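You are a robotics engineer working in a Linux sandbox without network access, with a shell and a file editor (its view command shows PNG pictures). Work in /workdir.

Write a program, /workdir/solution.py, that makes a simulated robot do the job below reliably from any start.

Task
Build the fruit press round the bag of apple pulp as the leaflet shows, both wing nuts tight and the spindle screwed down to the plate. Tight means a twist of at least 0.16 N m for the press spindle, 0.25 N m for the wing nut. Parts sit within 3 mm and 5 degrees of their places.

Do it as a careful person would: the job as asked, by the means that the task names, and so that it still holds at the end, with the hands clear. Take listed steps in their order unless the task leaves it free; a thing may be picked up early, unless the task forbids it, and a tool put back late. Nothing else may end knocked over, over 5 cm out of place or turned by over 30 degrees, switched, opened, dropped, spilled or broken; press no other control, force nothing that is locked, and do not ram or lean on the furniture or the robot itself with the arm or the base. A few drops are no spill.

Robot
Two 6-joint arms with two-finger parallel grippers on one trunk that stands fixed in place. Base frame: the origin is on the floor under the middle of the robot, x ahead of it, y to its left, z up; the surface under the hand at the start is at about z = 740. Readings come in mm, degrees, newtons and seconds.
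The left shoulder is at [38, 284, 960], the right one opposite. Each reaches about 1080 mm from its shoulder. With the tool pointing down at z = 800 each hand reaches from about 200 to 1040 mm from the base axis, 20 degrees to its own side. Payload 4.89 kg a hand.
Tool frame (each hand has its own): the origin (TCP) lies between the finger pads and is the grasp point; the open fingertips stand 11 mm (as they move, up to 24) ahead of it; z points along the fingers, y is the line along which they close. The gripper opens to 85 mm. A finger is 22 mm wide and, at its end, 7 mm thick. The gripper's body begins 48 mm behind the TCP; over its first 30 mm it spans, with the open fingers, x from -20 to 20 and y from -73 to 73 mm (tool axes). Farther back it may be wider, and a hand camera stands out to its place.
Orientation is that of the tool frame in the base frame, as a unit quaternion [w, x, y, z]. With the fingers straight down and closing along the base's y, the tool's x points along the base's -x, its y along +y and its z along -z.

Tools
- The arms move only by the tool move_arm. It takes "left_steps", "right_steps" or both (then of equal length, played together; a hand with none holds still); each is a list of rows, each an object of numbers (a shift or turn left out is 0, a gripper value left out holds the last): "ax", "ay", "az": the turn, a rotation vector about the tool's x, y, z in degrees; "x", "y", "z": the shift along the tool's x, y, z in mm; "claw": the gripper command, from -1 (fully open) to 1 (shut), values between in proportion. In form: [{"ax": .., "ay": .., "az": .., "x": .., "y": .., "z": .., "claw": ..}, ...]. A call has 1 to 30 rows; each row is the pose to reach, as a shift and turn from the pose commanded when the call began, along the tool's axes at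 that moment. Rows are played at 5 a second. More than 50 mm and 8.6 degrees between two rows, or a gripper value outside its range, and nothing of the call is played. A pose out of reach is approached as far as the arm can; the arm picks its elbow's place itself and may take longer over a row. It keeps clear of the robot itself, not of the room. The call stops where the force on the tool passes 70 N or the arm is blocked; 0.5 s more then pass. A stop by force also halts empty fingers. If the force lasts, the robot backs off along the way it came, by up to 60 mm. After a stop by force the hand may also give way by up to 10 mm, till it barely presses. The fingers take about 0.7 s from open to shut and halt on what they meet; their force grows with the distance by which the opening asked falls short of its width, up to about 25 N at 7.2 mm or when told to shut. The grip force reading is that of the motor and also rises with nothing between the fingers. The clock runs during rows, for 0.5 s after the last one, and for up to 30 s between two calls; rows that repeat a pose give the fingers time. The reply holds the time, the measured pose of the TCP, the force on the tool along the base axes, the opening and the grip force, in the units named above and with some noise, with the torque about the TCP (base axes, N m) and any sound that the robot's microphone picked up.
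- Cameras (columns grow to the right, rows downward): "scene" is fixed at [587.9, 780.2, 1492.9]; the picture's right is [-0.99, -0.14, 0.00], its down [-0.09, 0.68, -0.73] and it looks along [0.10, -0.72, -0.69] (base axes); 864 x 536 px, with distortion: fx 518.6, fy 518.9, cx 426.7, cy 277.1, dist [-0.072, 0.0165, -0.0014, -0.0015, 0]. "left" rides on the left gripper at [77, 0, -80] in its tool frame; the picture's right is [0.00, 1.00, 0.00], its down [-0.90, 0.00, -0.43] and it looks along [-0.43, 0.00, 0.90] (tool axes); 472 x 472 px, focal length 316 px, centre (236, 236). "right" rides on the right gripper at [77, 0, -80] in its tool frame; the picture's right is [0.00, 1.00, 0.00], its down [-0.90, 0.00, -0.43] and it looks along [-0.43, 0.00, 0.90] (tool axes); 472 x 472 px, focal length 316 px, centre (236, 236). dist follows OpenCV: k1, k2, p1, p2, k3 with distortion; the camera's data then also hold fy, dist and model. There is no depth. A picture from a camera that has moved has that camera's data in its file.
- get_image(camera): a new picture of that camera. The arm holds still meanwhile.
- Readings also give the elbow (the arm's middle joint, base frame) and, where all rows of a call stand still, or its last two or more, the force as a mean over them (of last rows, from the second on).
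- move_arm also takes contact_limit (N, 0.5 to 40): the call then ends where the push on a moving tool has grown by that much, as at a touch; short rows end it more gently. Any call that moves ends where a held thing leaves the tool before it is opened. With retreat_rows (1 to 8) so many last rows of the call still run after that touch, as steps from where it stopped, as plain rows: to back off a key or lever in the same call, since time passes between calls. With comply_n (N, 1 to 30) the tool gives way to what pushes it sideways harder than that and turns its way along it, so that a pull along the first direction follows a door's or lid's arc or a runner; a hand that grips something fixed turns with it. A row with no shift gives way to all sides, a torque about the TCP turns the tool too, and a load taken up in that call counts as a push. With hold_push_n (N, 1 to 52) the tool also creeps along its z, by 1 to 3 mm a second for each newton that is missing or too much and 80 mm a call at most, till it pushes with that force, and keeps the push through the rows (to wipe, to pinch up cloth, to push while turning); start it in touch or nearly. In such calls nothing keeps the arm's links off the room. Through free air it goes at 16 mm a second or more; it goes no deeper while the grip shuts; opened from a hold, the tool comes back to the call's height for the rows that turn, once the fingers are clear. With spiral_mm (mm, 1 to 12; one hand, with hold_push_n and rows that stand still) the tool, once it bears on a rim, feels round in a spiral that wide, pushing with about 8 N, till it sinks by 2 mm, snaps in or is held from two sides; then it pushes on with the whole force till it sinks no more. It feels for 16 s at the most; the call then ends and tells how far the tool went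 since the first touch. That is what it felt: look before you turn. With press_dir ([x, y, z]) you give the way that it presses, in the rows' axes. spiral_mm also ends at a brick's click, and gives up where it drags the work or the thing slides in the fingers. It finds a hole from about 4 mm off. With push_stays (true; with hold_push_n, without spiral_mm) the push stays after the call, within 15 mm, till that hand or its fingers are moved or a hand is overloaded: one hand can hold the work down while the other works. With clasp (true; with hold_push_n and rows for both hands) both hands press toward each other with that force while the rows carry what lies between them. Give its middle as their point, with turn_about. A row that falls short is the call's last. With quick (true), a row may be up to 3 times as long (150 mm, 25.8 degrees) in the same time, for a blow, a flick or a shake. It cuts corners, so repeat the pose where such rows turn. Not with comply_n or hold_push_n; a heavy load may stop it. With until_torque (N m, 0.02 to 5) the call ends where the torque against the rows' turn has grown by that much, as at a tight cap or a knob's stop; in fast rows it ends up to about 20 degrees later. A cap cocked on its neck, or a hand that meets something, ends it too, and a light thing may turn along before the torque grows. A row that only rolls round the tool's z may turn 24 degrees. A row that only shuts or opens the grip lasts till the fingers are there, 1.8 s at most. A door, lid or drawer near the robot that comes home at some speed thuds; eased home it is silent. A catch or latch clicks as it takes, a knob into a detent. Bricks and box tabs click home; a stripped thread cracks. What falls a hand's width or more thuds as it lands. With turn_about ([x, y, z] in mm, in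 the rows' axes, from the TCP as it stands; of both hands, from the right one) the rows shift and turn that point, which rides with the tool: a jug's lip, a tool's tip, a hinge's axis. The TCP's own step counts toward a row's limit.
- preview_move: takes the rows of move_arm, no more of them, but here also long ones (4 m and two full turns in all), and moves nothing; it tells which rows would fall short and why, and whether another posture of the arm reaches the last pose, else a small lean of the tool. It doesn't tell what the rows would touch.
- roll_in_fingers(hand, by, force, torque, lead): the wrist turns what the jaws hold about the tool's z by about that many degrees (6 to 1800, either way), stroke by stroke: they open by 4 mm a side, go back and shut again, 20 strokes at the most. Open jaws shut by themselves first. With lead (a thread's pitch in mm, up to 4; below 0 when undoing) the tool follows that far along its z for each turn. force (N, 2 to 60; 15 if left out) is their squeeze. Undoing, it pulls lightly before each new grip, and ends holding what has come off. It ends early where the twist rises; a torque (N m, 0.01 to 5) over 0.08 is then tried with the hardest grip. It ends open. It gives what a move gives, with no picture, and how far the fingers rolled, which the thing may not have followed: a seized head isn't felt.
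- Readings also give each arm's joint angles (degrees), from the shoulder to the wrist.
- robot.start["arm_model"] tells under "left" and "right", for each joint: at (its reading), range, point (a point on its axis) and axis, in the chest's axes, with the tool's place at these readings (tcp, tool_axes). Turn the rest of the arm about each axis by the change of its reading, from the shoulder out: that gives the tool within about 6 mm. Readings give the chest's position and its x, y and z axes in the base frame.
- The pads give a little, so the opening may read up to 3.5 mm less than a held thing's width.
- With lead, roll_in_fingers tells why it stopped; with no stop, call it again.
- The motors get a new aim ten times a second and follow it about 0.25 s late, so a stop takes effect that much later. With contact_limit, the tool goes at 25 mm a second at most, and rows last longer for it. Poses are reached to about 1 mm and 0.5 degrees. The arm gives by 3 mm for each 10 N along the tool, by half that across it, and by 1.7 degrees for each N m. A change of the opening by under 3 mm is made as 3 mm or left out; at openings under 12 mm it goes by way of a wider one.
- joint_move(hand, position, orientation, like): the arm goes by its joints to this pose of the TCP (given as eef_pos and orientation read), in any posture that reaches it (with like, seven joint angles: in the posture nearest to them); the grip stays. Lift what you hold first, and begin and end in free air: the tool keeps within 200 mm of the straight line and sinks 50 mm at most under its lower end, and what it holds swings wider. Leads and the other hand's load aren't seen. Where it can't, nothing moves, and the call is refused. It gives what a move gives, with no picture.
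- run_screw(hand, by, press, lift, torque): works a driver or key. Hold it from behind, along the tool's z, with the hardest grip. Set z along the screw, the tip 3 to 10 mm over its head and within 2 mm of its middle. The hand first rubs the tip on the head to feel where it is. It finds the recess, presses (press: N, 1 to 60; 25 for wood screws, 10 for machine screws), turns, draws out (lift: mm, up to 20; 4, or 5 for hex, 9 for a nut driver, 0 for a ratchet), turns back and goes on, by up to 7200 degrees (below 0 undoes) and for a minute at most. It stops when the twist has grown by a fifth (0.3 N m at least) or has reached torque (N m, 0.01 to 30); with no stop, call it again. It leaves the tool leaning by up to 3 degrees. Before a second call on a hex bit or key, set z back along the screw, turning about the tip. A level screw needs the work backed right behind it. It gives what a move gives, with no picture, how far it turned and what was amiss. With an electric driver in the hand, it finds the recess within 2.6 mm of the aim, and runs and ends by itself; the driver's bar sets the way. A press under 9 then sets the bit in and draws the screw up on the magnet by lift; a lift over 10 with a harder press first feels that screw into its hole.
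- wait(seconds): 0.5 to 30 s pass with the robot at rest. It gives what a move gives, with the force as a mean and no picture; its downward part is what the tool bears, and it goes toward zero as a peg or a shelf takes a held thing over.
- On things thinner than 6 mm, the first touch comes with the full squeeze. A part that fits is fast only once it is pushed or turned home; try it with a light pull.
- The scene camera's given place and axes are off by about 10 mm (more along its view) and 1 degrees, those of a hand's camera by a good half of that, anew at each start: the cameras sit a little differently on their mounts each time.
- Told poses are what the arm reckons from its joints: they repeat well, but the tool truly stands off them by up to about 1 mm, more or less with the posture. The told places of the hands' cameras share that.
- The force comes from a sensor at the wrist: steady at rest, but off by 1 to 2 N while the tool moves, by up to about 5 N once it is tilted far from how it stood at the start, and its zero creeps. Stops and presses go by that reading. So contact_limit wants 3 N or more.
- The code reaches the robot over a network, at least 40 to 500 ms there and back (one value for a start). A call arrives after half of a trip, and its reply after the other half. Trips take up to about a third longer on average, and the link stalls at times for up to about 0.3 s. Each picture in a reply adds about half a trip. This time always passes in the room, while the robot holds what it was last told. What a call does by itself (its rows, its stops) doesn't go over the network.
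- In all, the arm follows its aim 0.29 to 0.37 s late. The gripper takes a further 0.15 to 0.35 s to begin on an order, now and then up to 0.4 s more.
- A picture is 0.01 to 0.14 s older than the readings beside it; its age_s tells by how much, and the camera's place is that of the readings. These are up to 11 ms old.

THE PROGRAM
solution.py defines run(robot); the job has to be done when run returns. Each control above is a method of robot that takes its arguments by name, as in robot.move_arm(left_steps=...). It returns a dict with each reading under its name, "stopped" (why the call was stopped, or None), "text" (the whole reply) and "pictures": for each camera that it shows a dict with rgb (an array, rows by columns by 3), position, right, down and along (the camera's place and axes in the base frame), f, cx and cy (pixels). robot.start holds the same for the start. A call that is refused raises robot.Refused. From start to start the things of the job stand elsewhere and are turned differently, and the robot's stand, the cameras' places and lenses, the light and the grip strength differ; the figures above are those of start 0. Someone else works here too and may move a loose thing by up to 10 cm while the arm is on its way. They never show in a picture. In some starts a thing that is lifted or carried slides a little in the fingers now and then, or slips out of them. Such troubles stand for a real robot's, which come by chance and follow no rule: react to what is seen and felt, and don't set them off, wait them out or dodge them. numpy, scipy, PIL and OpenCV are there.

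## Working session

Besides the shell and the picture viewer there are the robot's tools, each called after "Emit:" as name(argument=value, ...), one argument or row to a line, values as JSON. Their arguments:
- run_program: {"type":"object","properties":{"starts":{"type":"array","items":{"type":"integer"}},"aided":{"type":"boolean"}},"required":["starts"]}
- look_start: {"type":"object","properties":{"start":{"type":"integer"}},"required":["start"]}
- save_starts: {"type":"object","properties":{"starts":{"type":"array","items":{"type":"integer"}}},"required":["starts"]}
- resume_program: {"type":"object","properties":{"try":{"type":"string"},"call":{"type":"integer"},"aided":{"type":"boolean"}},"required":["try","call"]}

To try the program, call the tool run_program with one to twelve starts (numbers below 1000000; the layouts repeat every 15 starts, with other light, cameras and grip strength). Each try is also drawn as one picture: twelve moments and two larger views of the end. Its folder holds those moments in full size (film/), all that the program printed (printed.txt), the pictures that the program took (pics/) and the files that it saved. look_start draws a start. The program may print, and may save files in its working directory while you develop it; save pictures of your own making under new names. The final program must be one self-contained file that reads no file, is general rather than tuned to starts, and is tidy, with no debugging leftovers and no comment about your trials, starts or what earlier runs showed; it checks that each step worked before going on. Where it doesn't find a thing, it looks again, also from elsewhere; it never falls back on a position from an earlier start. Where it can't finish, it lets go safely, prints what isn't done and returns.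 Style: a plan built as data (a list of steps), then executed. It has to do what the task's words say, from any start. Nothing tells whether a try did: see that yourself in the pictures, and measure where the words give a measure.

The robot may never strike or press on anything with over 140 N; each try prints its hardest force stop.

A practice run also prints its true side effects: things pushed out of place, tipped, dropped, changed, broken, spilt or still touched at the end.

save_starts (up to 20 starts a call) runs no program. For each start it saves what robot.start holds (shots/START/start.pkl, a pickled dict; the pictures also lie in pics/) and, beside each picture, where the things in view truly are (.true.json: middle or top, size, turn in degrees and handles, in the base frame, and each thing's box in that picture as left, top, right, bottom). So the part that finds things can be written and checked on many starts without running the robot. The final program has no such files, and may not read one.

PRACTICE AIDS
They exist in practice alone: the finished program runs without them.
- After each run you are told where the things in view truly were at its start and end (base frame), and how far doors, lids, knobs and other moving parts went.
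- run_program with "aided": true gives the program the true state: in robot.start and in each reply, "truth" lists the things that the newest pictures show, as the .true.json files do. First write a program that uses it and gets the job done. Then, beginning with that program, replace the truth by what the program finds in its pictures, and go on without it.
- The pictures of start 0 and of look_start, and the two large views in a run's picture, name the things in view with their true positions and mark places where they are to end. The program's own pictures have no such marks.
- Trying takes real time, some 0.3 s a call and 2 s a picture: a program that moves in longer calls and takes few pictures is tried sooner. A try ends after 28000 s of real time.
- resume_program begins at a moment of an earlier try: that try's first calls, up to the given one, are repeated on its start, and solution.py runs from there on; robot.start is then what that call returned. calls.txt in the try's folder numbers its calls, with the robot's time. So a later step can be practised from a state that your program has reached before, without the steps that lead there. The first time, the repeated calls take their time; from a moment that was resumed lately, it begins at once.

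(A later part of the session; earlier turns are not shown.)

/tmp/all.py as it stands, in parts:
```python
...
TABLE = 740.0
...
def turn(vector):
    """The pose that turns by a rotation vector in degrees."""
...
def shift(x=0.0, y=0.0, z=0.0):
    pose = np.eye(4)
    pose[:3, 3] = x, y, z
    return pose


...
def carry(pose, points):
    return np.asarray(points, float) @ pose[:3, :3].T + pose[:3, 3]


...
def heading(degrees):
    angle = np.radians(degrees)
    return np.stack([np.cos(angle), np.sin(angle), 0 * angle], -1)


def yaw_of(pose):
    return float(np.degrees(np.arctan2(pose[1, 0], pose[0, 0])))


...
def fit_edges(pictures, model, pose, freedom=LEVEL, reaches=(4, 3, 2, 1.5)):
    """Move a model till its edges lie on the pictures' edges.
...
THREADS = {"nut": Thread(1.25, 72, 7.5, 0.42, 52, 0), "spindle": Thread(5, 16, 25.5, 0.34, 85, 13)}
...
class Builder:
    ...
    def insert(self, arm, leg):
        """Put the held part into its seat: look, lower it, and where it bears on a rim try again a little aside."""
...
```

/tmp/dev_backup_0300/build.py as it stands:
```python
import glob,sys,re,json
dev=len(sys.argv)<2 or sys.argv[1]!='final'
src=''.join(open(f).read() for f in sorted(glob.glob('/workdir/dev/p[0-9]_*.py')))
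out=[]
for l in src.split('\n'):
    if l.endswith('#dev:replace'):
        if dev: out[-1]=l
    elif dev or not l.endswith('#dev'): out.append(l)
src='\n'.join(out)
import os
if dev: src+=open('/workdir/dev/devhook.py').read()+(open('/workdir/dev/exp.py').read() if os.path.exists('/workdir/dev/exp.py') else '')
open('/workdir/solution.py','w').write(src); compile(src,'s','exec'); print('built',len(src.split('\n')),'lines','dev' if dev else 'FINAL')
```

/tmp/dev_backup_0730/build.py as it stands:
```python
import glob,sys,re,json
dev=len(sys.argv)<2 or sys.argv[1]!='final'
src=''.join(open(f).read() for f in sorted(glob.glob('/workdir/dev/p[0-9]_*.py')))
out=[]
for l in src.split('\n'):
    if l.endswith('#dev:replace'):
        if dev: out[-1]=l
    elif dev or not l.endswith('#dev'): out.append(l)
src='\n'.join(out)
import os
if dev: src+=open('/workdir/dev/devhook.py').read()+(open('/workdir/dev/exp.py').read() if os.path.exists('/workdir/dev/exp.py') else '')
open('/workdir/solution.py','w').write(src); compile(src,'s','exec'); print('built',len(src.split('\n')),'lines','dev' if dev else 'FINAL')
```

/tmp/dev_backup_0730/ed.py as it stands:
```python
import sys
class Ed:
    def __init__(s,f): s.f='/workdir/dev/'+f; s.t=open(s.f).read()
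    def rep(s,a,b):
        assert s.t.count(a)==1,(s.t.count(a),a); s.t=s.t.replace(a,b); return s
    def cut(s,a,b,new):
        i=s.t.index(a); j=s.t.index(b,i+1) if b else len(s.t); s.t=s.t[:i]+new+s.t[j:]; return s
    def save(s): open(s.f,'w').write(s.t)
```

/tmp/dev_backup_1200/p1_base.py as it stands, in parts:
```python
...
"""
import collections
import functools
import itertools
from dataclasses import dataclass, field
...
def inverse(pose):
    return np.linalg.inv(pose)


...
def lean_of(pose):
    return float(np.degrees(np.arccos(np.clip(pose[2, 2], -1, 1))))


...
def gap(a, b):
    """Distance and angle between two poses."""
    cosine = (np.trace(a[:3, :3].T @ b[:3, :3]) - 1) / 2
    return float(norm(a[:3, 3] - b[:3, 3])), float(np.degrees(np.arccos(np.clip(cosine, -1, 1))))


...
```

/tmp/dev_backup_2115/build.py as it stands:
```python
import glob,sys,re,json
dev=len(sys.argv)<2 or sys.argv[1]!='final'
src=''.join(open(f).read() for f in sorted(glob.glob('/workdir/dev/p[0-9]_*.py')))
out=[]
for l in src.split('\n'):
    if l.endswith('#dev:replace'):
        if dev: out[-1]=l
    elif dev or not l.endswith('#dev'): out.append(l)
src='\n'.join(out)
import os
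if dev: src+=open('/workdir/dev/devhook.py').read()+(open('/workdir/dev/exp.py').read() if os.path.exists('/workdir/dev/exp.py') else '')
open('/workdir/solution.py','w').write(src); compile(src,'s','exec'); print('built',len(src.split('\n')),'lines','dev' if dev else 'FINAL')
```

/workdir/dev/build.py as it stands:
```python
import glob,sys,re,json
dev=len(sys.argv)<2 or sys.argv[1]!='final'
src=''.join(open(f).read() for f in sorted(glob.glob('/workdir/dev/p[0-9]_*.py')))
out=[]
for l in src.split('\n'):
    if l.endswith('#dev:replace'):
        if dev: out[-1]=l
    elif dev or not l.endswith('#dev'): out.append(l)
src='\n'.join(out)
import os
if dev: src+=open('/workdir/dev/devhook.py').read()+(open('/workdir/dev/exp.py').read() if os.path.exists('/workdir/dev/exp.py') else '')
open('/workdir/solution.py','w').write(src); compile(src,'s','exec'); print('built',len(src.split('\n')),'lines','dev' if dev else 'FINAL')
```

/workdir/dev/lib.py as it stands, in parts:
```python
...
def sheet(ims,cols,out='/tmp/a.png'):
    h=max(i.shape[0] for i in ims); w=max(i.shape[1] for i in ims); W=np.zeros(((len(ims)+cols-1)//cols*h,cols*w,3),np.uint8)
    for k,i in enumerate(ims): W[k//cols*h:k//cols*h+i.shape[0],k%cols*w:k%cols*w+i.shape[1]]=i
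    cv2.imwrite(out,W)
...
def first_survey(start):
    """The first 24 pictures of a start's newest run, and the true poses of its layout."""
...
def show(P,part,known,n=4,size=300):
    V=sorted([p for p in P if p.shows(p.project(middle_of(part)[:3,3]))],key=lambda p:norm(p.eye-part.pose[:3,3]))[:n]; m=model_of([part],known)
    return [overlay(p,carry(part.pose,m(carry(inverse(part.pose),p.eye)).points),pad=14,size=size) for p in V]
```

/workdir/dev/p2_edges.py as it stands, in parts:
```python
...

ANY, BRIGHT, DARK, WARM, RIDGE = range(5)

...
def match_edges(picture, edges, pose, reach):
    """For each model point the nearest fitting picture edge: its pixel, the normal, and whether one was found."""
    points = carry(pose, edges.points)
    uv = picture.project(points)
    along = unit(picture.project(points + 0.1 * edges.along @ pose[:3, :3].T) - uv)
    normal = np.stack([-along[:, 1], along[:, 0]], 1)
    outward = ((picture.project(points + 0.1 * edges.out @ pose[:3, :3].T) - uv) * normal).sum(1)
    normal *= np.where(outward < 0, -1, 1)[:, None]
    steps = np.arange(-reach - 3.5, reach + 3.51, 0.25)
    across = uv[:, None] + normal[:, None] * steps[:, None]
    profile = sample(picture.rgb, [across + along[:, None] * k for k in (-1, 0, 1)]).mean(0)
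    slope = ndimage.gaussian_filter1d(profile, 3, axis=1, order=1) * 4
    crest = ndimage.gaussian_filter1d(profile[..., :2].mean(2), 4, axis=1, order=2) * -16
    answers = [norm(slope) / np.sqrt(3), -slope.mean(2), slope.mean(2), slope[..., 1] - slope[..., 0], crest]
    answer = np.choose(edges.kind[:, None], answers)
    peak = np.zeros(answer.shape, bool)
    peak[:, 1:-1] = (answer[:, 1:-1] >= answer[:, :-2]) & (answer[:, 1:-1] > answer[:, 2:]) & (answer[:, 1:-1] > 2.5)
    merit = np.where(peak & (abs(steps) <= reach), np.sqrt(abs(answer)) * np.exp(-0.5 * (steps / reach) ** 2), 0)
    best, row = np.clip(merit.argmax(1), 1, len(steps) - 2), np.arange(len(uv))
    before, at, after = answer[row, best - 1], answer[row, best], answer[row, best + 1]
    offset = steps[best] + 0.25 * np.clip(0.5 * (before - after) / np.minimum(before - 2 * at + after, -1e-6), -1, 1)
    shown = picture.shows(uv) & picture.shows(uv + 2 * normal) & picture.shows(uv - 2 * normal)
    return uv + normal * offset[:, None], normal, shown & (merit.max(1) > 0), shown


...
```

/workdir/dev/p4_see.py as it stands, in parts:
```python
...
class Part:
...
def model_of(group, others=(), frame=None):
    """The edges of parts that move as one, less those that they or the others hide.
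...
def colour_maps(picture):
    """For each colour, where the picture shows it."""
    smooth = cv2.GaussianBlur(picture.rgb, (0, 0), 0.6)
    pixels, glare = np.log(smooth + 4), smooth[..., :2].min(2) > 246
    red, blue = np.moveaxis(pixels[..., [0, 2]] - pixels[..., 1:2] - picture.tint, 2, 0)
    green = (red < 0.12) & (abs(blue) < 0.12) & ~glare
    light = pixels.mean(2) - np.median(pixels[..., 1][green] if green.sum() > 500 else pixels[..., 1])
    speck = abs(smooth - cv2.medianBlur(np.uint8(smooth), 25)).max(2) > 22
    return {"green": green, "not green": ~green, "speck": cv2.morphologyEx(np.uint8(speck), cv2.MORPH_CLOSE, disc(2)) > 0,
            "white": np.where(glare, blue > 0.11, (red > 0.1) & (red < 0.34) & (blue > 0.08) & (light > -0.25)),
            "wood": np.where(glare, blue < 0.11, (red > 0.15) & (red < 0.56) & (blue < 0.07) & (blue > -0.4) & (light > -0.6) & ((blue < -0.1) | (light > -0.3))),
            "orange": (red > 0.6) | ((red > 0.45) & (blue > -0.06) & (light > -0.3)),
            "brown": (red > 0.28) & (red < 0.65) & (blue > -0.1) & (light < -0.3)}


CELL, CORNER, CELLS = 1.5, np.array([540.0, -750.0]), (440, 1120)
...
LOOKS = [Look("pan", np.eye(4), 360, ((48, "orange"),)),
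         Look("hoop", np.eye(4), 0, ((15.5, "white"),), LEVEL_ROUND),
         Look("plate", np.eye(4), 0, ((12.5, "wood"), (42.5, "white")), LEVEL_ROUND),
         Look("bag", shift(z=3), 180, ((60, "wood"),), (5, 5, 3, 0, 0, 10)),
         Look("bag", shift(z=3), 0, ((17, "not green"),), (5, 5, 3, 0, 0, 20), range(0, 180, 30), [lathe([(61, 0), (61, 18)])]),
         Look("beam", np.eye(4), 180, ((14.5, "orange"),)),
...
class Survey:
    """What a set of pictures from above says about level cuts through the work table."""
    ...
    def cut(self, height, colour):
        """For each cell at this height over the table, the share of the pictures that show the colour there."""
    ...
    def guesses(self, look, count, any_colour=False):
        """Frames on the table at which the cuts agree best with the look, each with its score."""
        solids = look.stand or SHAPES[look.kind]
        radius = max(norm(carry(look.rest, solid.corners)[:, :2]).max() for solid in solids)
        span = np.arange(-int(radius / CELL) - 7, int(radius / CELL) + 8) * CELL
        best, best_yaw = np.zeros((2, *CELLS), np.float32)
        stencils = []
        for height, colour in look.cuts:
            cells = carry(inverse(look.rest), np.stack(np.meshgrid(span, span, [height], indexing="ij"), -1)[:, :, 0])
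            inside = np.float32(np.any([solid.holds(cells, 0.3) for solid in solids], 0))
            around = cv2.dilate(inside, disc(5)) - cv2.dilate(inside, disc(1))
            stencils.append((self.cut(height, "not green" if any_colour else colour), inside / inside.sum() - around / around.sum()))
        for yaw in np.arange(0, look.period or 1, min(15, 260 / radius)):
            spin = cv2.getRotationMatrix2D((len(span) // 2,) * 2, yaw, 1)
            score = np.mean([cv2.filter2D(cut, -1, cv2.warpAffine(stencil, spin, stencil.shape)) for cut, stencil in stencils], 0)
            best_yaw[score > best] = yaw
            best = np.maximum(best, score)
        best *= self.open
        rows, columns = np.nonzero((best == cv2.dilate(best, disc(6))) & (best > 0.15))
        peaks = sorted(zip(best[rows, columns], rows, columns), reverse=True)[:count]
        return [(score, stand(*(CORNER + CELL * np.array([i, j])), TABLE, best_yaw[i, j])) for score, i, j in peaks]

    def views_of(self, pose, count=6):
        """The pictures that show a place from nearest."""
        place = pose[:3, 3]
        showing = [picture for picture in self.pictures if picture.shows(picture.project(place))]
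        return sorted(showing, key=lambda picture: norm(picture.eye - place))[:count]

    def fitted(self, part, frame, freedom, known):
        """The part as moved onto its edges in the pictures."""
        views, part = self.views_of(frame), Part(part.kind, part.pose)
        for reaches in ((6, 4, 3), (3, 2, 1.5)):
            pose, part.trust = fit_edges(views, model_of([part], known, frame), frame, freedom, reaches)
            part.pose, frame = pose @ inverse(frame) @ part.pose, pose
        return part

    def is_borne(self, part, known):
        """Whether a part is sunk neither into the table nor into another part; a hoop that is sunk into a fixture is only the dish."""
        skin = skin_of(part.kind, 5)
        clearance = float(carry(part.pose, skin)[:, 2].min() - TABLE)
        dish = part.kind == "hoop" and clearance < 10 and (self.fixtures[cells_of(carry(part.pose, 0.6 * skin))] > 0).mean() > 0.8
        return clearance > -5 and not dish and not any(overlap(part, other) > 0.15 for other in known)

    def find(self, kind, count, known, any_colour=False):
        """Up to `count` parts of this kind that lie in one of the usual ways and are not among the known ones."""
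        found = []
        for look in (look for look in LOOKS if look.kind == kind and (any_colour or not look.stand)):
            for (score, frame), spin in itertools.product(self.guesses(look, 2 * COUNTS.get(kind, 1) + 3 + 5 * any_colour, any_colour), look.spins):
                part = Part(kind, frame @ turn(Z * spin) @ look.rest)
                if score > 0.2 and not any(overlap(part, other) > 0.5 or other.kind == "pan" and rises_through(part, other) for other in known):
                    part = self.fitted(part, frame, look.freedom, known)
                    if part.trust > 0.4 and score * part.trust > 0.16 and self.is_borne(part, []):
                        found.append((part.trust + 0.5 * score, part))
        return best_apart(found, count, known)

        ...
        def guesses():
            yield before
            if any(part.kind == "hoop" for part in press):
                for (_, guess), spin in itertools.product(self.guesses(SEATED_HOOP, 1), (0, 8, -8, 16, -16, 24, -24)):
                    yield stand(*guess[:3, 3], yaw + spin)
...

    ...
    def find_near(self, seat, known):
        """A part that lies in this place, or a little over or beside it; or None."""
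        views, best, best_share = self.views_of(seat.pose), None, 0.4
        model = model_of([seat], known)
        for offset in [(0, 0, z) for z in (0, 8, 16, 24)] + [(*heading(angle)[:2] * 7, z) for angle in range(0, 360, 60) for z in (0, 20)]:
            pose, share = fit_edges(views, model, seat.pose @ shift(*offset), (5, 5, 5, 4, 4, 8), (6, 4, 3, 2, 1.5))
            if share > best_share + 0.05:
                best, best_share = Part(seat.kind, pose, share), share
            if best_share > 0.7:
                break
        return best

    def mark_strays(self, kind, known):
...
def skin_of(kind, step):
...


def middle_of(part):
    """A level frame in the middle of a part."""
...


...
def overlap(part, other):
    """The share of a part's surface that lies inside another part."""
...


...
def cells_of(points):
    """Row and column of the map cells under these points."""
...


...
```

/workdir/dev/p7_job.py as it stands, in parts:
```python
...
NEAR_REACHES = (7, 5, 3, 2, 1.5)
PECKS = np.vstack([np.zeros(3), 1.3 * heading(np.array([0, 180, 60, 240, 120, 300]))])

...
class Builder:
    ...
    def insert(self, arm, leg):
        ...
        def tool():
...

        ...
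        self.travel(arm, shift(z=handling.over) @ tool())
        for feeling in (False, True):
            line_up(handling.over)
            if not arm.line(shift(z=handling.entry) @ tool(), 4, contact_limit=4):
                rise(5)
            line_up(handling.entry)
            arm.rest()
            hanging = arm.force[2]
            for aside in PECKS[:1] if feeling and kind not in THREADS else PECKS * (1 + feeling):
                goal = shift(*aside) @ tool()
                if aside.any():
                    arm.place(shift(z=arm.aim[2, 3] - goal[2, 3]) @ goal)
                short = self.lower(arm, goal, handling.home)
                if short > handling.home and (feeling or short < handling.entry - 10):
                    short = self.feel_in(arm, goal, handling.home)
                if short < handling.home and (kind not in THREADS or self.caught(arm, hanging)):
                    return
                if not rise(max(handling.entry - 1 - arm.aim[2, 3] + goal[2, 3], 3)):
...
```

```bash
cd /workdir/dev; python - <<'E'
from ed import Ed
Ed('p1_base.py').rep('import collections\n','import collections\nimport copy\n').save()
Ed('p4_see.py').rep('''            part.pose, frame = pose @ inverse(frame) @ part.pose, pose
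        return part
''','''            part.pose, frame = pose @ inverse(frame) @ part.pose, pose
        if part.trust > 0.33:
            part.trust = self.trust_in(part, known)
        return part

    def trust_in(self, part, known):
        """The share of a part's edges that the pictures show, allowing for the little that each camera pose is off."""
        frame = middle_of(part)
        model, views = model_of([part], known, frame), [copy.copy(view) for view in self.views_of(frame)]
        for view in views:
            view.pose = frame @ inverse(fit_edges([view], model, frame, (1, 1, 0, 0, 0, 0), (3, 2))[0]) @ view.pose
        return fit_edges(views, model, frame, (1, 1, 0, 0, 0, 1), (1.5,))[1]
''').rep('''            if best_share > 0.7:
                break
        return best
''','''            if best_share > 0.7:
                break
        return best and Part(best.kind, best.pose, self.trust_in(best, known))
''').save()
E
cat > /tmp/m5.py <<'E'
import sys; sys.path.insert(0,'/workdir/dev')
from lib import *
ims=[]
for s in map(int,sys.argv[1:]):
    P,T=first_survey(s); S=Survey(P,np.zeros(CELLS,np.float32)); kind='stave'; mine=[t for t in T if t.kind==kind]
    for look in [l for l in LOOKS if l.kind==kind and not l.stand]:
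        for sc,f in S.guesses(look,len(mine)+3,True):
            p=Part(kind,f@look.rest)
            if any(overlap(p,o)>0.15 for o in T) or any(gap(middle_of(p),middle_of(o))[0]<40 for o in mine): continue
            p=S.fitted(p,f,look.freedom,T)
            if p.trust>0.55: print(s,round(sc,2),round(p.trust,2),middle_of(p)[:3,3].round(),round(lean_of(p.pose)),S.is_borne(p,T)); ims+=show(P,p,T,1,220)
if ims: sheet(ims[:12],6,f'/tmp/m5_{sys.argv[1]}.png')
E
export OMP_NUM_THREADS=1; (python /tmp/m5.py 108 105 43 &  python /tmp/m5.py 100 110 45; wait); python -c "
import cv2,numpy as np,glob,sys
sys.path.insert(0,'/workdir/dev')
from lib import sheet
sheet([cv2.imread(f) for f in glob.glob('/tmp/m5_*.png')],1)"
```

```text
108 0.46 0.68 [693. 324. 743.] 90 True
105 0.48 0.77 [765. 385. 747.] 90 True
105 0.48 0.69 [695. 277. 746.] 91 True
105 0.46 0.72 [695. 386. 745.] 90 True
105 0.45 0.75 [766. 277. 746.] 91 True
43 0.5 0.79 [696. 225. 744.] 90 False
43 0.48 0.68 [696. 335. 744.] 90 True
43 0.47 0.73 [766. 225. 745.] 91 True
43 0.46 0.64 [766. 334. 743.] 90 True
100 0.46 0.71 [819. 486. 746.] 90 True
110 0.46 0.65 [694. 275. 740.] 90 False
45 0.46 0.68 [694. 276. 743.] 90 False
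```

View /tmp/a.png

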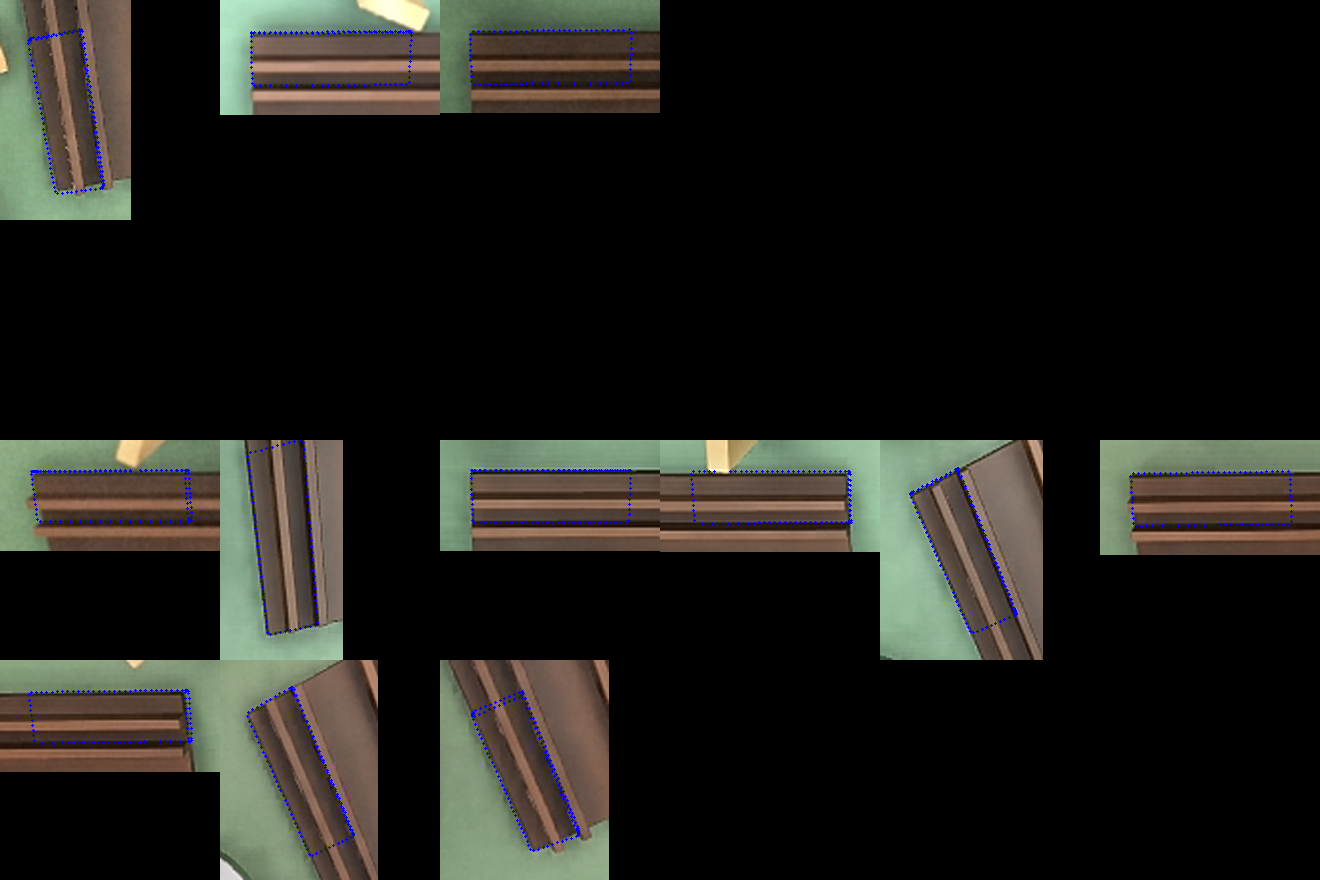

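```bash
cd /workdir/dev; python - <<'E'
from ed import Ed
Ed('p4_see.py').cut('''        """Whether a part is sunk neither''','''    def find(self, kind''','''        """Whether a part is sunk neither into the table, nor into a fixture that looks like it, nor into another part."""
        skin = skin_of(part.kind, 5)
        on_fixture = (self.fixtures[cells_of(carry(part.pose, 0.6 * skin + 0.4 * skin.mean(0)))] > 0).mean() > 0.8
        floor = TABLE + ({"hoop": 10, "stave": 4}.get(part.kind, 0) if on_fixture else -5)
        return float(carry(part.pose, skin)[:, 2].min()) > floor and not any(overlap(part, other) > 0.15 for other in known)

''').rep('''    return {"green": green, "not green": ~green, "speck"''','''    brown = (red > 0.28) & (red < 0.65) & (blue > -0.1) & (light < -0.3)
    return {"green": green, "not green": ~green, "brown": brown, "pale": ~green & ~brown & (light > -0.6),
            "speck"''').rep('''            "orange": (red > 0.6) | ((red > 0.45) & (blue > -0.06) & (light > -0.3)),
            "brown": (red > 0.28) & (red < 0.65) & (blue > -0.1) & (light < -0.3)}''','''            "orange": (red > 0.6) | ((red > 0.45) & (blue > -0.06) & (light > -0.3))}''').rep('''self.cut(height, "not green" if any_colour else colour)''','''self.cut(height, ("pale" if look.kind == "stave" else "not green") if any_colour else colour)''').save()
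E
export OMP_NUM_THREADS=1; rm /tmp/m5_*.png; (python /tmp/m5.py 108 105 43 &  python /tmp/m5.py 100 110 45; wait); for r in ../runs/02[678]_start* ../runs/030_start*; do n=$(ls $r/looks/*_survey.pkl 2>/dev/null | wc -l); [ $n -gt 0 ] && echo -n "$(basename $r):$n "; done; echo; cat drops.py | head -30
```

```text
105 0.42 0.62 [1086.  -67.  754.] 90 True
100 0.47 0.56 [1133.  140.  741.] 89 False
026_start25:1 026_start26:2 027_start31:2 027_start34:1 027_start37:6 027_start38:19 028_start40:9 028_start41:1 028_start42:2 028_start43:46 028_start44:1 028_start46:1 028_start47:5 028_start51:8 030_start101:4 030_start102:2 030_start103:2 030_start104:5 030_start105:4 030_start107:10 030_start108:3 030_start110:22 030_start114:17 
import sys,re,glob
for run in sys.argv[1].split(','):
  for f in sorted(glob.glob(f'/workdir/runs/{run}_start*/log.txt')):
    L=open(f).read().split('\n')
    for i,l in enumerate(L):
        if 'TROUBLE' in l and 'left the fingers' in l:
            leg=[x for x in L[:i] if ' LEG ' in x][-1]; g=[x for x in L[:i] if 'gripped' in x][-1].split()[0]
            row=[re.search(r'row (\d+)',x).group(1) for x in L[i-3:i] if 'stopped in row' in x]
            print(f.split('/')[-2],re.sub(r'\s+',' ',leg)[:95],'| dt',int(l.split()[0])-int(g),'row',row,'thud' if any('thud' in x for x in L[i-3:i+2]) else '', l.split('|')[1][:45] if 'travel' not in l else '')
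```

```bash
cd /workdir/dev; export OMP_NUM_THREADS=1; (python t_again.py 026_start25:0 026_start26:0 027_start31:0 027_start34:0 027_start37:0 027_start38:0 028_start40:0 028_start41:0 028_start42:0 > /tmp/o1.txt 2>&1 &  python t_again.py 028_start44:0 028_start46:0 028_start47:0 028_start51:0 030_start101:1 030_start102:1 030_start104:2 030_start105:1 030_start108:1 > /tmp/o2.txt 2>&1; wait); cat /tmp/o1.txt /tmp/o2.txt | cut -c1-420
```

```text
026_start25:0 seated 12->12 missing 0 23s | nut [781. -16. 749.] up[0. 0. 1.] t0.79 ERR[ 0. -0.  0.] tilt0
026_start26:0 seated 3->3 missing 0 44s | stave [885. 275. 786.] up[0. 0. 1.] t0.89 ERR[-1.  0. -1.] tilt0
027_start31:0 seated 9->9 missing 0 27s | hoop [920. 251. 747.] up[0. 0. 1.] t0.80 ERR[-1.  1.  0.] tilt0
027_start34:0 seated 10->10 missing 0 68s | plate [881.   9. 752.] up[0. 0. 1.] t0.73 ERR[-1. -0. -0.] tilt0 | nut [ 690. -109.  749.] up[0. 0. 1.] t0.78 ERR[-0.  1.  0.] tilt0
027_start37:0 seated 0->0 missing 0 57s | bag [875. -11. 768.] up[-0.  1. -0.] t0.76 ERR[ 0. -0. -1.] tilt90 | stave [676.  -5. 786.] up[0. 0. 1.] t0.92 ERR[ 0.  0. -0.] tilt0 | stave [ 772. -119.  744.] up[-0.05  1.    0.  ] t0.87 ERR[ 1. -1. -1.] tilt90
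027_start38:0 seated 0->0 missing 0 61s | bag [ 773. -164.  770.] up[-0.02  1.    0.02] t0.81 ERR[-1. -1.  1.] tilt90 | stave [884. -96. 787.] up[0. 0. 1.] t0.90 ERR[-0. -1.  0.] tilt0 | stave [ 720. -215.  787.] up[0. 0. 1.] t0.90 ERR[1. 0. 0.] tilt0 | stave [ 891. -187.  745.] up[-0.06  1.   -0.01] t0.88 ERR[ 0. -0.  0.] tilt90
028_start40:0 seated 5->5 missing 0 78s | stave [796. 465. 766.] up[-0.  1. -0.] t0.93
028_start41:0 seated 13->13 missing 0 82s | nut [1022. -369.  749.] up[0. 0. 1.] t0.72
028_start42:0 seated 12->12 missing 0 20s | nut [740.   8. 749.] up[0. 0. 1.] t0.83
028_start44:0 seated 9->9 missing 0 54s | hoop [955. 362. 747.] up[0. 0. 1.] t0.74
028_start46:0 seated 8->8 missing 0 41s | stave [857. 213. 744.] up[-0.01  1.    0.  ] t0.86
028_start47:0 seated 0->0 missing 0 139s | bag [ 820. -116.  779.] up[-0.54  0.82  0.21] t0.79
028_start51:0 seated 12->12 missing 0 88s | nut [846. -28. 747.] up[-0.04  0.97 -0.25] t0.70
030_start101:1 seated 10->10 missing 0 27s | plate [951. -36. 752.] up[0. 0. 1.] t0.77 ERR[ 1. -1. -0.] tilt0
030_start102:1 seated 9->9 missing 0 71s | hoop [810. 337. 760.] up[-0.17  0.12  0.98] t0.86 ERR[-0.  0. -0.] tilt12
030_start104:2 seated 14->14 missing 0 13s | spindle [ 929. -134.  751.] up[-0.12  0.99  0.05] t0.78 ERR[-1.  0.  2.] tilt87
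030_start105:1 seated 14->14 missing 0 48s | spindle [ 878. -161.  758.] up[0.34 0.93 0.16] t0.85 ERR[ 1. -0.  1.] tilt80
030_start108:1 seated 14->14 missing 0 12s | spindle [711. -81. 751.] up[0.09 0.99 0.07] t0.80 ERR[ 1. -1.  2.] tilt87
```

```bash
cd /workdir/dev; export OMP_NUM_THREADS=1; python build.py; (timeout 550 python t_smoke.py 3 0.2 1 > /tmp/o1.txt 2>&1 & timeout 550 python t_smoke.py 10 0.15 2 > /tmp/o2.txt 2>&1; wait); tail -n 12 /tmp/o1.txt | cut -c1-200; tail -n 12 /tmp/o2.txt | cut -c1-200; sed -n 75,160p p1_base.py
```

```text
built 2281 lines dev
  414 LEG stave left tilt 15 w 10 [952. 122. 740.] -> stave 7 in its socket
  450 LEG stave right tilt 45 w 30 [653.  69. 745.] -> [705. -50. 740.]
  478 LEG stave left tilt 0 w 10 [705. -50. 740.] -> stave 8 in its socket
  512 LEG hoop left tilt 0 w 20 [945. 454. 740.] -> the hoop on the staves
  539 LEG plate right tilt 24 w 30 [1018. -172.  740.] -> the plate on the bag
  573 LEG beam right tilt 12 w 36 [ 819. -383.  740.] -> the beam on the posts
  605 LEG nut left tilt 0 w 16.5 [ 645. -253.  740.] -> wing nut 1 on its post
  796 LEG nut right tilt 0 w 16.5 [ 752. -296.  740.] -> wing nut 2 on its post
  983 LEG spindle right tilt 60 w 12 [1008. -288.  746.] -> the spindle in the beam
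The press is built.
The press is built.
robot time 1191 cpu 60
  491 LEG stave left tilt 38 w 30 [846. 437. 744.] -> [915. 325. 832.]
  514 LEG stave left tilt 0 w 10 [915. 325. 832.] -> stave 8 in its socket
  543 LEG hoop left tilt 0 w 20 [939. 539. 740.] -> the hoop on the staves
  571 LEG plate left tilt 0 w 30 [716.  62. 740.] -> the plate on the bag
  596 LEG beam left tilt 12 w 36 [ 788. -172.  740.] -> the beam on the posts
  626 LEG nut left tilt 0 w 16.5 [716. -62. 740.] -> wing nut 1 on its post
  812 LEG nut right tilt 24 w 16.5 [ 982. -197.  740.] -> [765.  25. 740.]
  840 LEG nut left tilt 0 w 16.5 [765.  25. 740.] -> wing nut 2 on its post
 1029 LEG spindle right tilt 60 w 12 [ 871. -267.  746.] -> the spindle in the beam
The press is built.
The press is built.
robot time 1236 cpu 62


def norm(vectors):
    return np.linalg.norm(vectors, axis=-1)


def unit(vectors):
    return vectors / np.maximum(norm(vectors), 1e-9)[..., None]


def gap(a, b):
    """Distance and angle between two poses."""
    cosine = (np.trace(a[:3, :3].T @ b[:3, :3]) - 1) / 2
    return float(norm(a[:3, 3] - b[:3, 3])), float(np.degrees(np.arccos(np.clip(cosine, -1, 1))))


def between(a, b, step, angle_step=7.0):
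    """Poses on the straight way from a to b, without a."""
    distance, angle = gap(a, b)
    count = max(1, int(np.ceil(max(distance / step, angle / angle_step))))
    swing = rotvec(inverse(a) @ b)
    return [shift(*(b[:3, 3] - a[:3, 3]) * k / count) @ a @ turn(swing * k / count) for k in range(1, count + 1)]


def pointing(yaw=0.0, tilt=0.0, roll=0.0):
    """The tool pointing down, its camera behind the heading `yaw`; `tilt` swings the fingers ahead."""
    return turn(Z * yaw) @ turn(-Y * tilt) @ turn(X * roll) @ np.diag([-1.0, 1.0, -1.0, 1.0])


# ---------------------------------------------------------------- kinematics

ARM_FOOT = np.array([60.0, 420.0, 960.0])
UPPER_ARM, FOREARM, WRIST_SIDE, WRIST_AHEAD, TOOL_LENGTH = 425.0, 392.0, 134.0, 100.0, 242.0
MAX_STRETCH = 809.0
MAX_ROLL = 168.0
MIRROR = {"left": np.eye(4), "right": np.diag([1.0, -1.0, 1.0, 1.0])}


def solve_arm(hand, pose):
    """Joint angles for a tool pose, and the stretch from shoulder to wrist that it takes."""
    pose = MIRROR[hand] @ pose @ MIRROR[hand]
    (xx, _, zx, px), (xy, _, zy, py), (xz, _, zz, pz) = pose[:3].tolist()
    wx, wy, wz = px - TOOL_LENGTH * zx - ARM_FOOT[0], py - TOOL_LENGTH * zy - ARM_FOOT[1], pz - TOOL_LENGTH * zz - ARM_FOOT[2]
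    swing = np.arctan2(wy, wx) + np.arcsin(min(1.0, WRIST_SIDE / np.hypot(wx, wy)))
    c, s = np.cos(swing), np.sin(swing)
    z_out, z_side, x_out, x_side = zx * c + zy * s, zy * c - zx * s, xx * c + xy * s, xy * c - xx * s
    pitch = np.arctan2(-z_out, -zz)
    a_out, a_up = np.cos(pitch), -np.sin(pitch)
    out, up = wx * c + wy * s - WRIST_AHEAD * a_out, wz - WRIST_AHEAD * a_up
    stretch = np.hypot(out, up)
    elbow = np.arccos(max(-1.0, min(1.0, (stretch ** 2 - UPPER_ARM ** 2 - FOREARM ** 2) / (2 * UPPER_ARM * FOREARM))))
    shoulder = np.arctan2(out, up) - np.arctan2(FOREARM * np.sin(elbow), UPPER_ARM + FOREARM * np.cos(elbow))
    across = -a_up * z_side * x_out + (a_up * z_out - a_out * zz) * x_side + a_out * z_side * xz
    roll = np.arctan2(-across, -(x_out * a_out + xz * a_up))
    return np.degrees([-swing, shoulder, elbow, shoulder + elbow - pitch, np.arccos(max(-1.0, min(1.0, -z_side))), roll]), stretch


def joints_for(hand, pose, spare=0.0):
    """Joint angles for a tool pose, or None where it is out of reach or has less than `spare` mm or degrees left."""
    joints, stretch = solve_arm(hand, pose)
    fine = 260 < stretch <= MAX_STRETCH - spare and abs(joints[5]) <= MAX_ROLL - spare and abs(joints[4] - 90) < 65 - spare and joints[3] < 260 - spare
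    return joints if fine else None


def arm_shape(hand, joints):
    """The tool pose for these joint angles, and the arm's corners from the shoulder to the wrist."""
    swing, shoulder, elbow, wrist, side, roll = np.radians(joints)
    out, left = np.array([np.cos(swing), -np.sin(swing), 0]), np.array([np.sin(swing), np.cos(swing), 0])
    bend = ARM_FOOT + UPPER_ARM * (np.sin(shoulder) * out + np.cos(shoulder) * Z) - 7 * left
    first = bend + FOREARM * (np.sin(shoulder + elbow) * out + np.cos(shoulder + elbow) * Z)
    second = first - (WRIST_SIDE - 7) * left
    pitch = shoulder + elbow - wrist
    ahead, down = np.cos(pitch) * out - np.sin(pitch) * Z, -np.sin(pitch) * out - np.cos(pitch) * Z
    third = second + WRIST_AHEAD * ahead
    z = np.sin(side) * down - np.cos(side) * left
    x = -np.cos(roll) * ahead - np.sin(roll) * (np.sin(side) * left + np.cos(side) * down)
    pose = np.eye(4)
    pose[:3] = np.stack([x, np.cross(z, x), z, third + TOOL_LENGTH * z], 1)
    return MIRROR[hand] @ pose @ MIRROR[hand], carry(MIRROR[hand], [bend, first, second, third])
```

```bash
cd /workdir/dev; sed -n 196,238p ../runs/030_start114/log.txt | cut -c1-210; python build.py final; python /tmp/undef.py | grep -v "unused local"; grep -n "DEV\|#dev" ../solution.py | head
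```

```text
  1082    lowered [-0.5, -0.6, 24.8] True F [-1.4, 0.1, -2.3]
  1084    lowered [-0.4, -0.5, 24.9] True F [-1.1, -0.4, -2.8]
  1089    lowered [-0.2, 0.2, 25.1] True F [-1.0, -0.5, -2.8]
  1090    lowered [-0.0, 0.3, 25.1] True F [-1.0, -0.3, -2.7]
  1095    lowered [-0.2, -0.0, 25.1] True F [-1.1, -0.1, -2.5]
  1097    lowered [-0.0, 0.1, 25.1] True F [-1.1, 0.1, -3.0]
  1102    lowered [0.2, -0.2, 25.1] True F [-1.6, -0.2, -2.4]
  1103    lowered [0.4, -0.2, 25.1] True F [-1.3, -0.2, -2.0]
  1108    lowered [-0.5, 0.2, 25.0] True F [-0.7, -0.1, -2.3]
  1109    lowered [-0.3, 0.3, 25.0] True F [-0.8, -0.2, -2.8]
  1113    #135 hand beam share 0.64 d [-0.0, -0.0, 0.0] a [0.0, -0.0, 0.1] ERR [-2.6, -0.8, 0.4] y-0 tilt 0.2/0
  1118    #136 hand beam share 0.68 d [0.0, 0.0, -0.0] a [0.0, 0.0, 0.0] ERR [-2.6, -1.4, 0.9] y0 tilt 0.3/0
  1124    lowered [-0.1, -0.6, 25.0] True F [-1.2, -0.6, -2.3]
  1126    lowered [0.1, -0.6, 25.0] True F [-1.3, 0.1, -2.3]
  1134    TEXT the left tool went since the first touch: [-3.1, -0.6, -12.2]
  1134    TEXT stopped in row 3 (left hand): it sank and bears again, or is held from two sides; the commanded pose is now the measured one
  1134    felt [-2.8, -0.9, 13.0] F [-1.8, 0.0, 3.6]
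  1140    TEXT the left tool went since the first touch: [-0.1, 0.0, -0.3]
  1140    TEXT stopped in row 3 (left hand): it sank and bears again, or is held from two sides; the commanded pose is now the measured one
  1140    felt [-2.9, -0.9, 12.6] F [-2.0, -0.5, 4.3]
  1144    TEXT stopped in row 4 (left hand): the held thing left the tool; the commanded pose is now the measured one
  1144 TROUBLE the beam has left the fingers | send < play < line < rise < insert < carry_out < fit
  1234    accept? [-0.4, -1.7] [14.8] 6.22 0.8
  1234 SURVEY missing 0 cpu 509.68 pan(811,255,801) bea(811,251,928,t0.66,l6) nut(644,-35,749) nut(881,-194,749) spi(951,-103,817)
  1234 STEP put the beam on the posts call 568 cpu 510
  1234 LEG beam left tilt 6 w 36 [811.9, 251.0, 919.8] -> the beam on the posts
  1273    #161 press pan share 0.78 d [-0.4, -0.9, 0.2] a [0.0, 0.0, 0.4] ERR [-0.5, -2.2, 0.2] y0 tilt 0.0/0
  1278    #162 part beam share 0.75 d [-1.0, -0.5, -0.8] a [0.1, -0.3, 0.0] ERR [-1.2, -0.8, 0.9] y0 tilt 6.5/6
  1285    gripped 36.0 of 36 at [-0.3, 0.5, 0.4] F [-0.1, 0.1, -0.6]
  1288    TEXT stopped in row 2 (left hand): the held thing left the tool; the commanded pose is now the measured one
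  1288 TROUBLE the beam has left the fingers | send < play < _dropping < insert < carry_out < fit
  1376 SURVEY missing 0 cpu 593.04 pan(811,255,801) bea(811,250,926,t0.67,l172) nut(644,-35,749) nut(881,-193,749) spi(951,-103,817)
  1376 STEP put the beam on the posts call 629 cpu 593
  1376 LEG beam left tilt 0 w 37.62 [810.6, 248.9, 934.4] -> [900.6, 429.2, 768.5]
  1415    #187 part beam share 0.72 d [2.7, 0.3, -0.5] a [0.2, 0.0, -0.1] ERR [3.4, 0.3, -5.9] y0 tilt 8.3/9
  1423    gripped 37.2 of 37.62 at [-0.3, -0.1, 0.0] F [0.1, 0.1, 0.8]
  1426    TEXT stopped in row 4 (left hand): the held thing left the tool; the commanded pose is now the measured one
  1426    MOVE FAILED False 276.93 89.43 stopped in row 4 (left hand): the held thing left the tool; the commanded pose is now the measured one [814.1, 251.4, 986.6] [899.6, 430.4, 793.4] [0.2, 0.5, -0.5] 26.4
  1426 TROUBLE the left arm did not get where it was sent | move < travel < _dropping < set_down < carry_out < uncover < fit
  1521    accept? [-0.3, 0.6] [1.7] 1.2 0.04
  1521 SURVEY missing 0 cpu 622.47 pan(811,254,801) nut(644,-35,749) nut(881,-193,749) spi(951,-103,817)
  1521 STEP put the beam on the posts call 688 cpu 622
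  1521 STEP put wing nut 1 on its post call 688 cpu 622
built 2195 lines FINAL
unused globals {'BRIGHT', 'run', 'STUD_TOP'}
```

```bash
cd /workdir/dev; grep -n "BRIGHT" p*.py | cut -c1-120; python - <<'E'
from ed import Ed
Ed('p2_edges.py').rep('ANY, BRIGHT, DARK, WARM, RIDGE = range(5)','ANY, DARK, WARM, RIDGE = range(4)').rep('-slope.mean(2), slope.mean(2),','slope.mean(2),').save()
Ed('p7_job.py').rep('''PECKS = np.vstack([np.zeros(3), 1.3 * heading(np.array([0, 180, 60, 240, 120, 300]))])''','''PECKS = np.vstack([np.zeros(3), 1.3 * heading(np.array([0, 180, 60, 240, 120, 300])), 2.6 * X, -2.6 * X])''').rep('''PECKS[:1] if feeling and kind not in THREADS else PECKS * (1 + feeling):
                goal = shift(*aside) @ tool()''','''PECKS if not feeling else 2 * PECKS[:7] if kind in THREADS else PECKS[:1]:
                goal = shift(*carry(turn(Z * yaw_of(tool())), aside)) @ tool()''').save()
E
export OMP_NUM_THREADS=1; python build.py; (timeout 550 python t_smoke.py 7 0.1 3 2>&1 | tail -n 3) & python t_first.py 1 hard 43 105 2>&1 | tail -3; wait; python build.py final; python /tmp/undef.py | grep -v "unused local"; rm -rf /tmp/dev_backup_1300; mkdir /tmp/dev_backup_1300; cp *.py /tmp/dev_backup_1300
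```

```text
p2_edges.py:49:ANY, BRIGHT, DARK, WARM, RIDGE = range(5)
built 2281 lines dev
The press is built.
The press is built.
robot time 1155 cpu 84
43 pan82 hoo93 pla82 bag66 bea*87 spi81 sta88 nut80 79s
105 pan83 hoo93 pla89 bag68 bea91 spi85 sta84 nut75 61s
built 2195 lines FINAL
unused globals {'STUD_TOP', 'run'}
```

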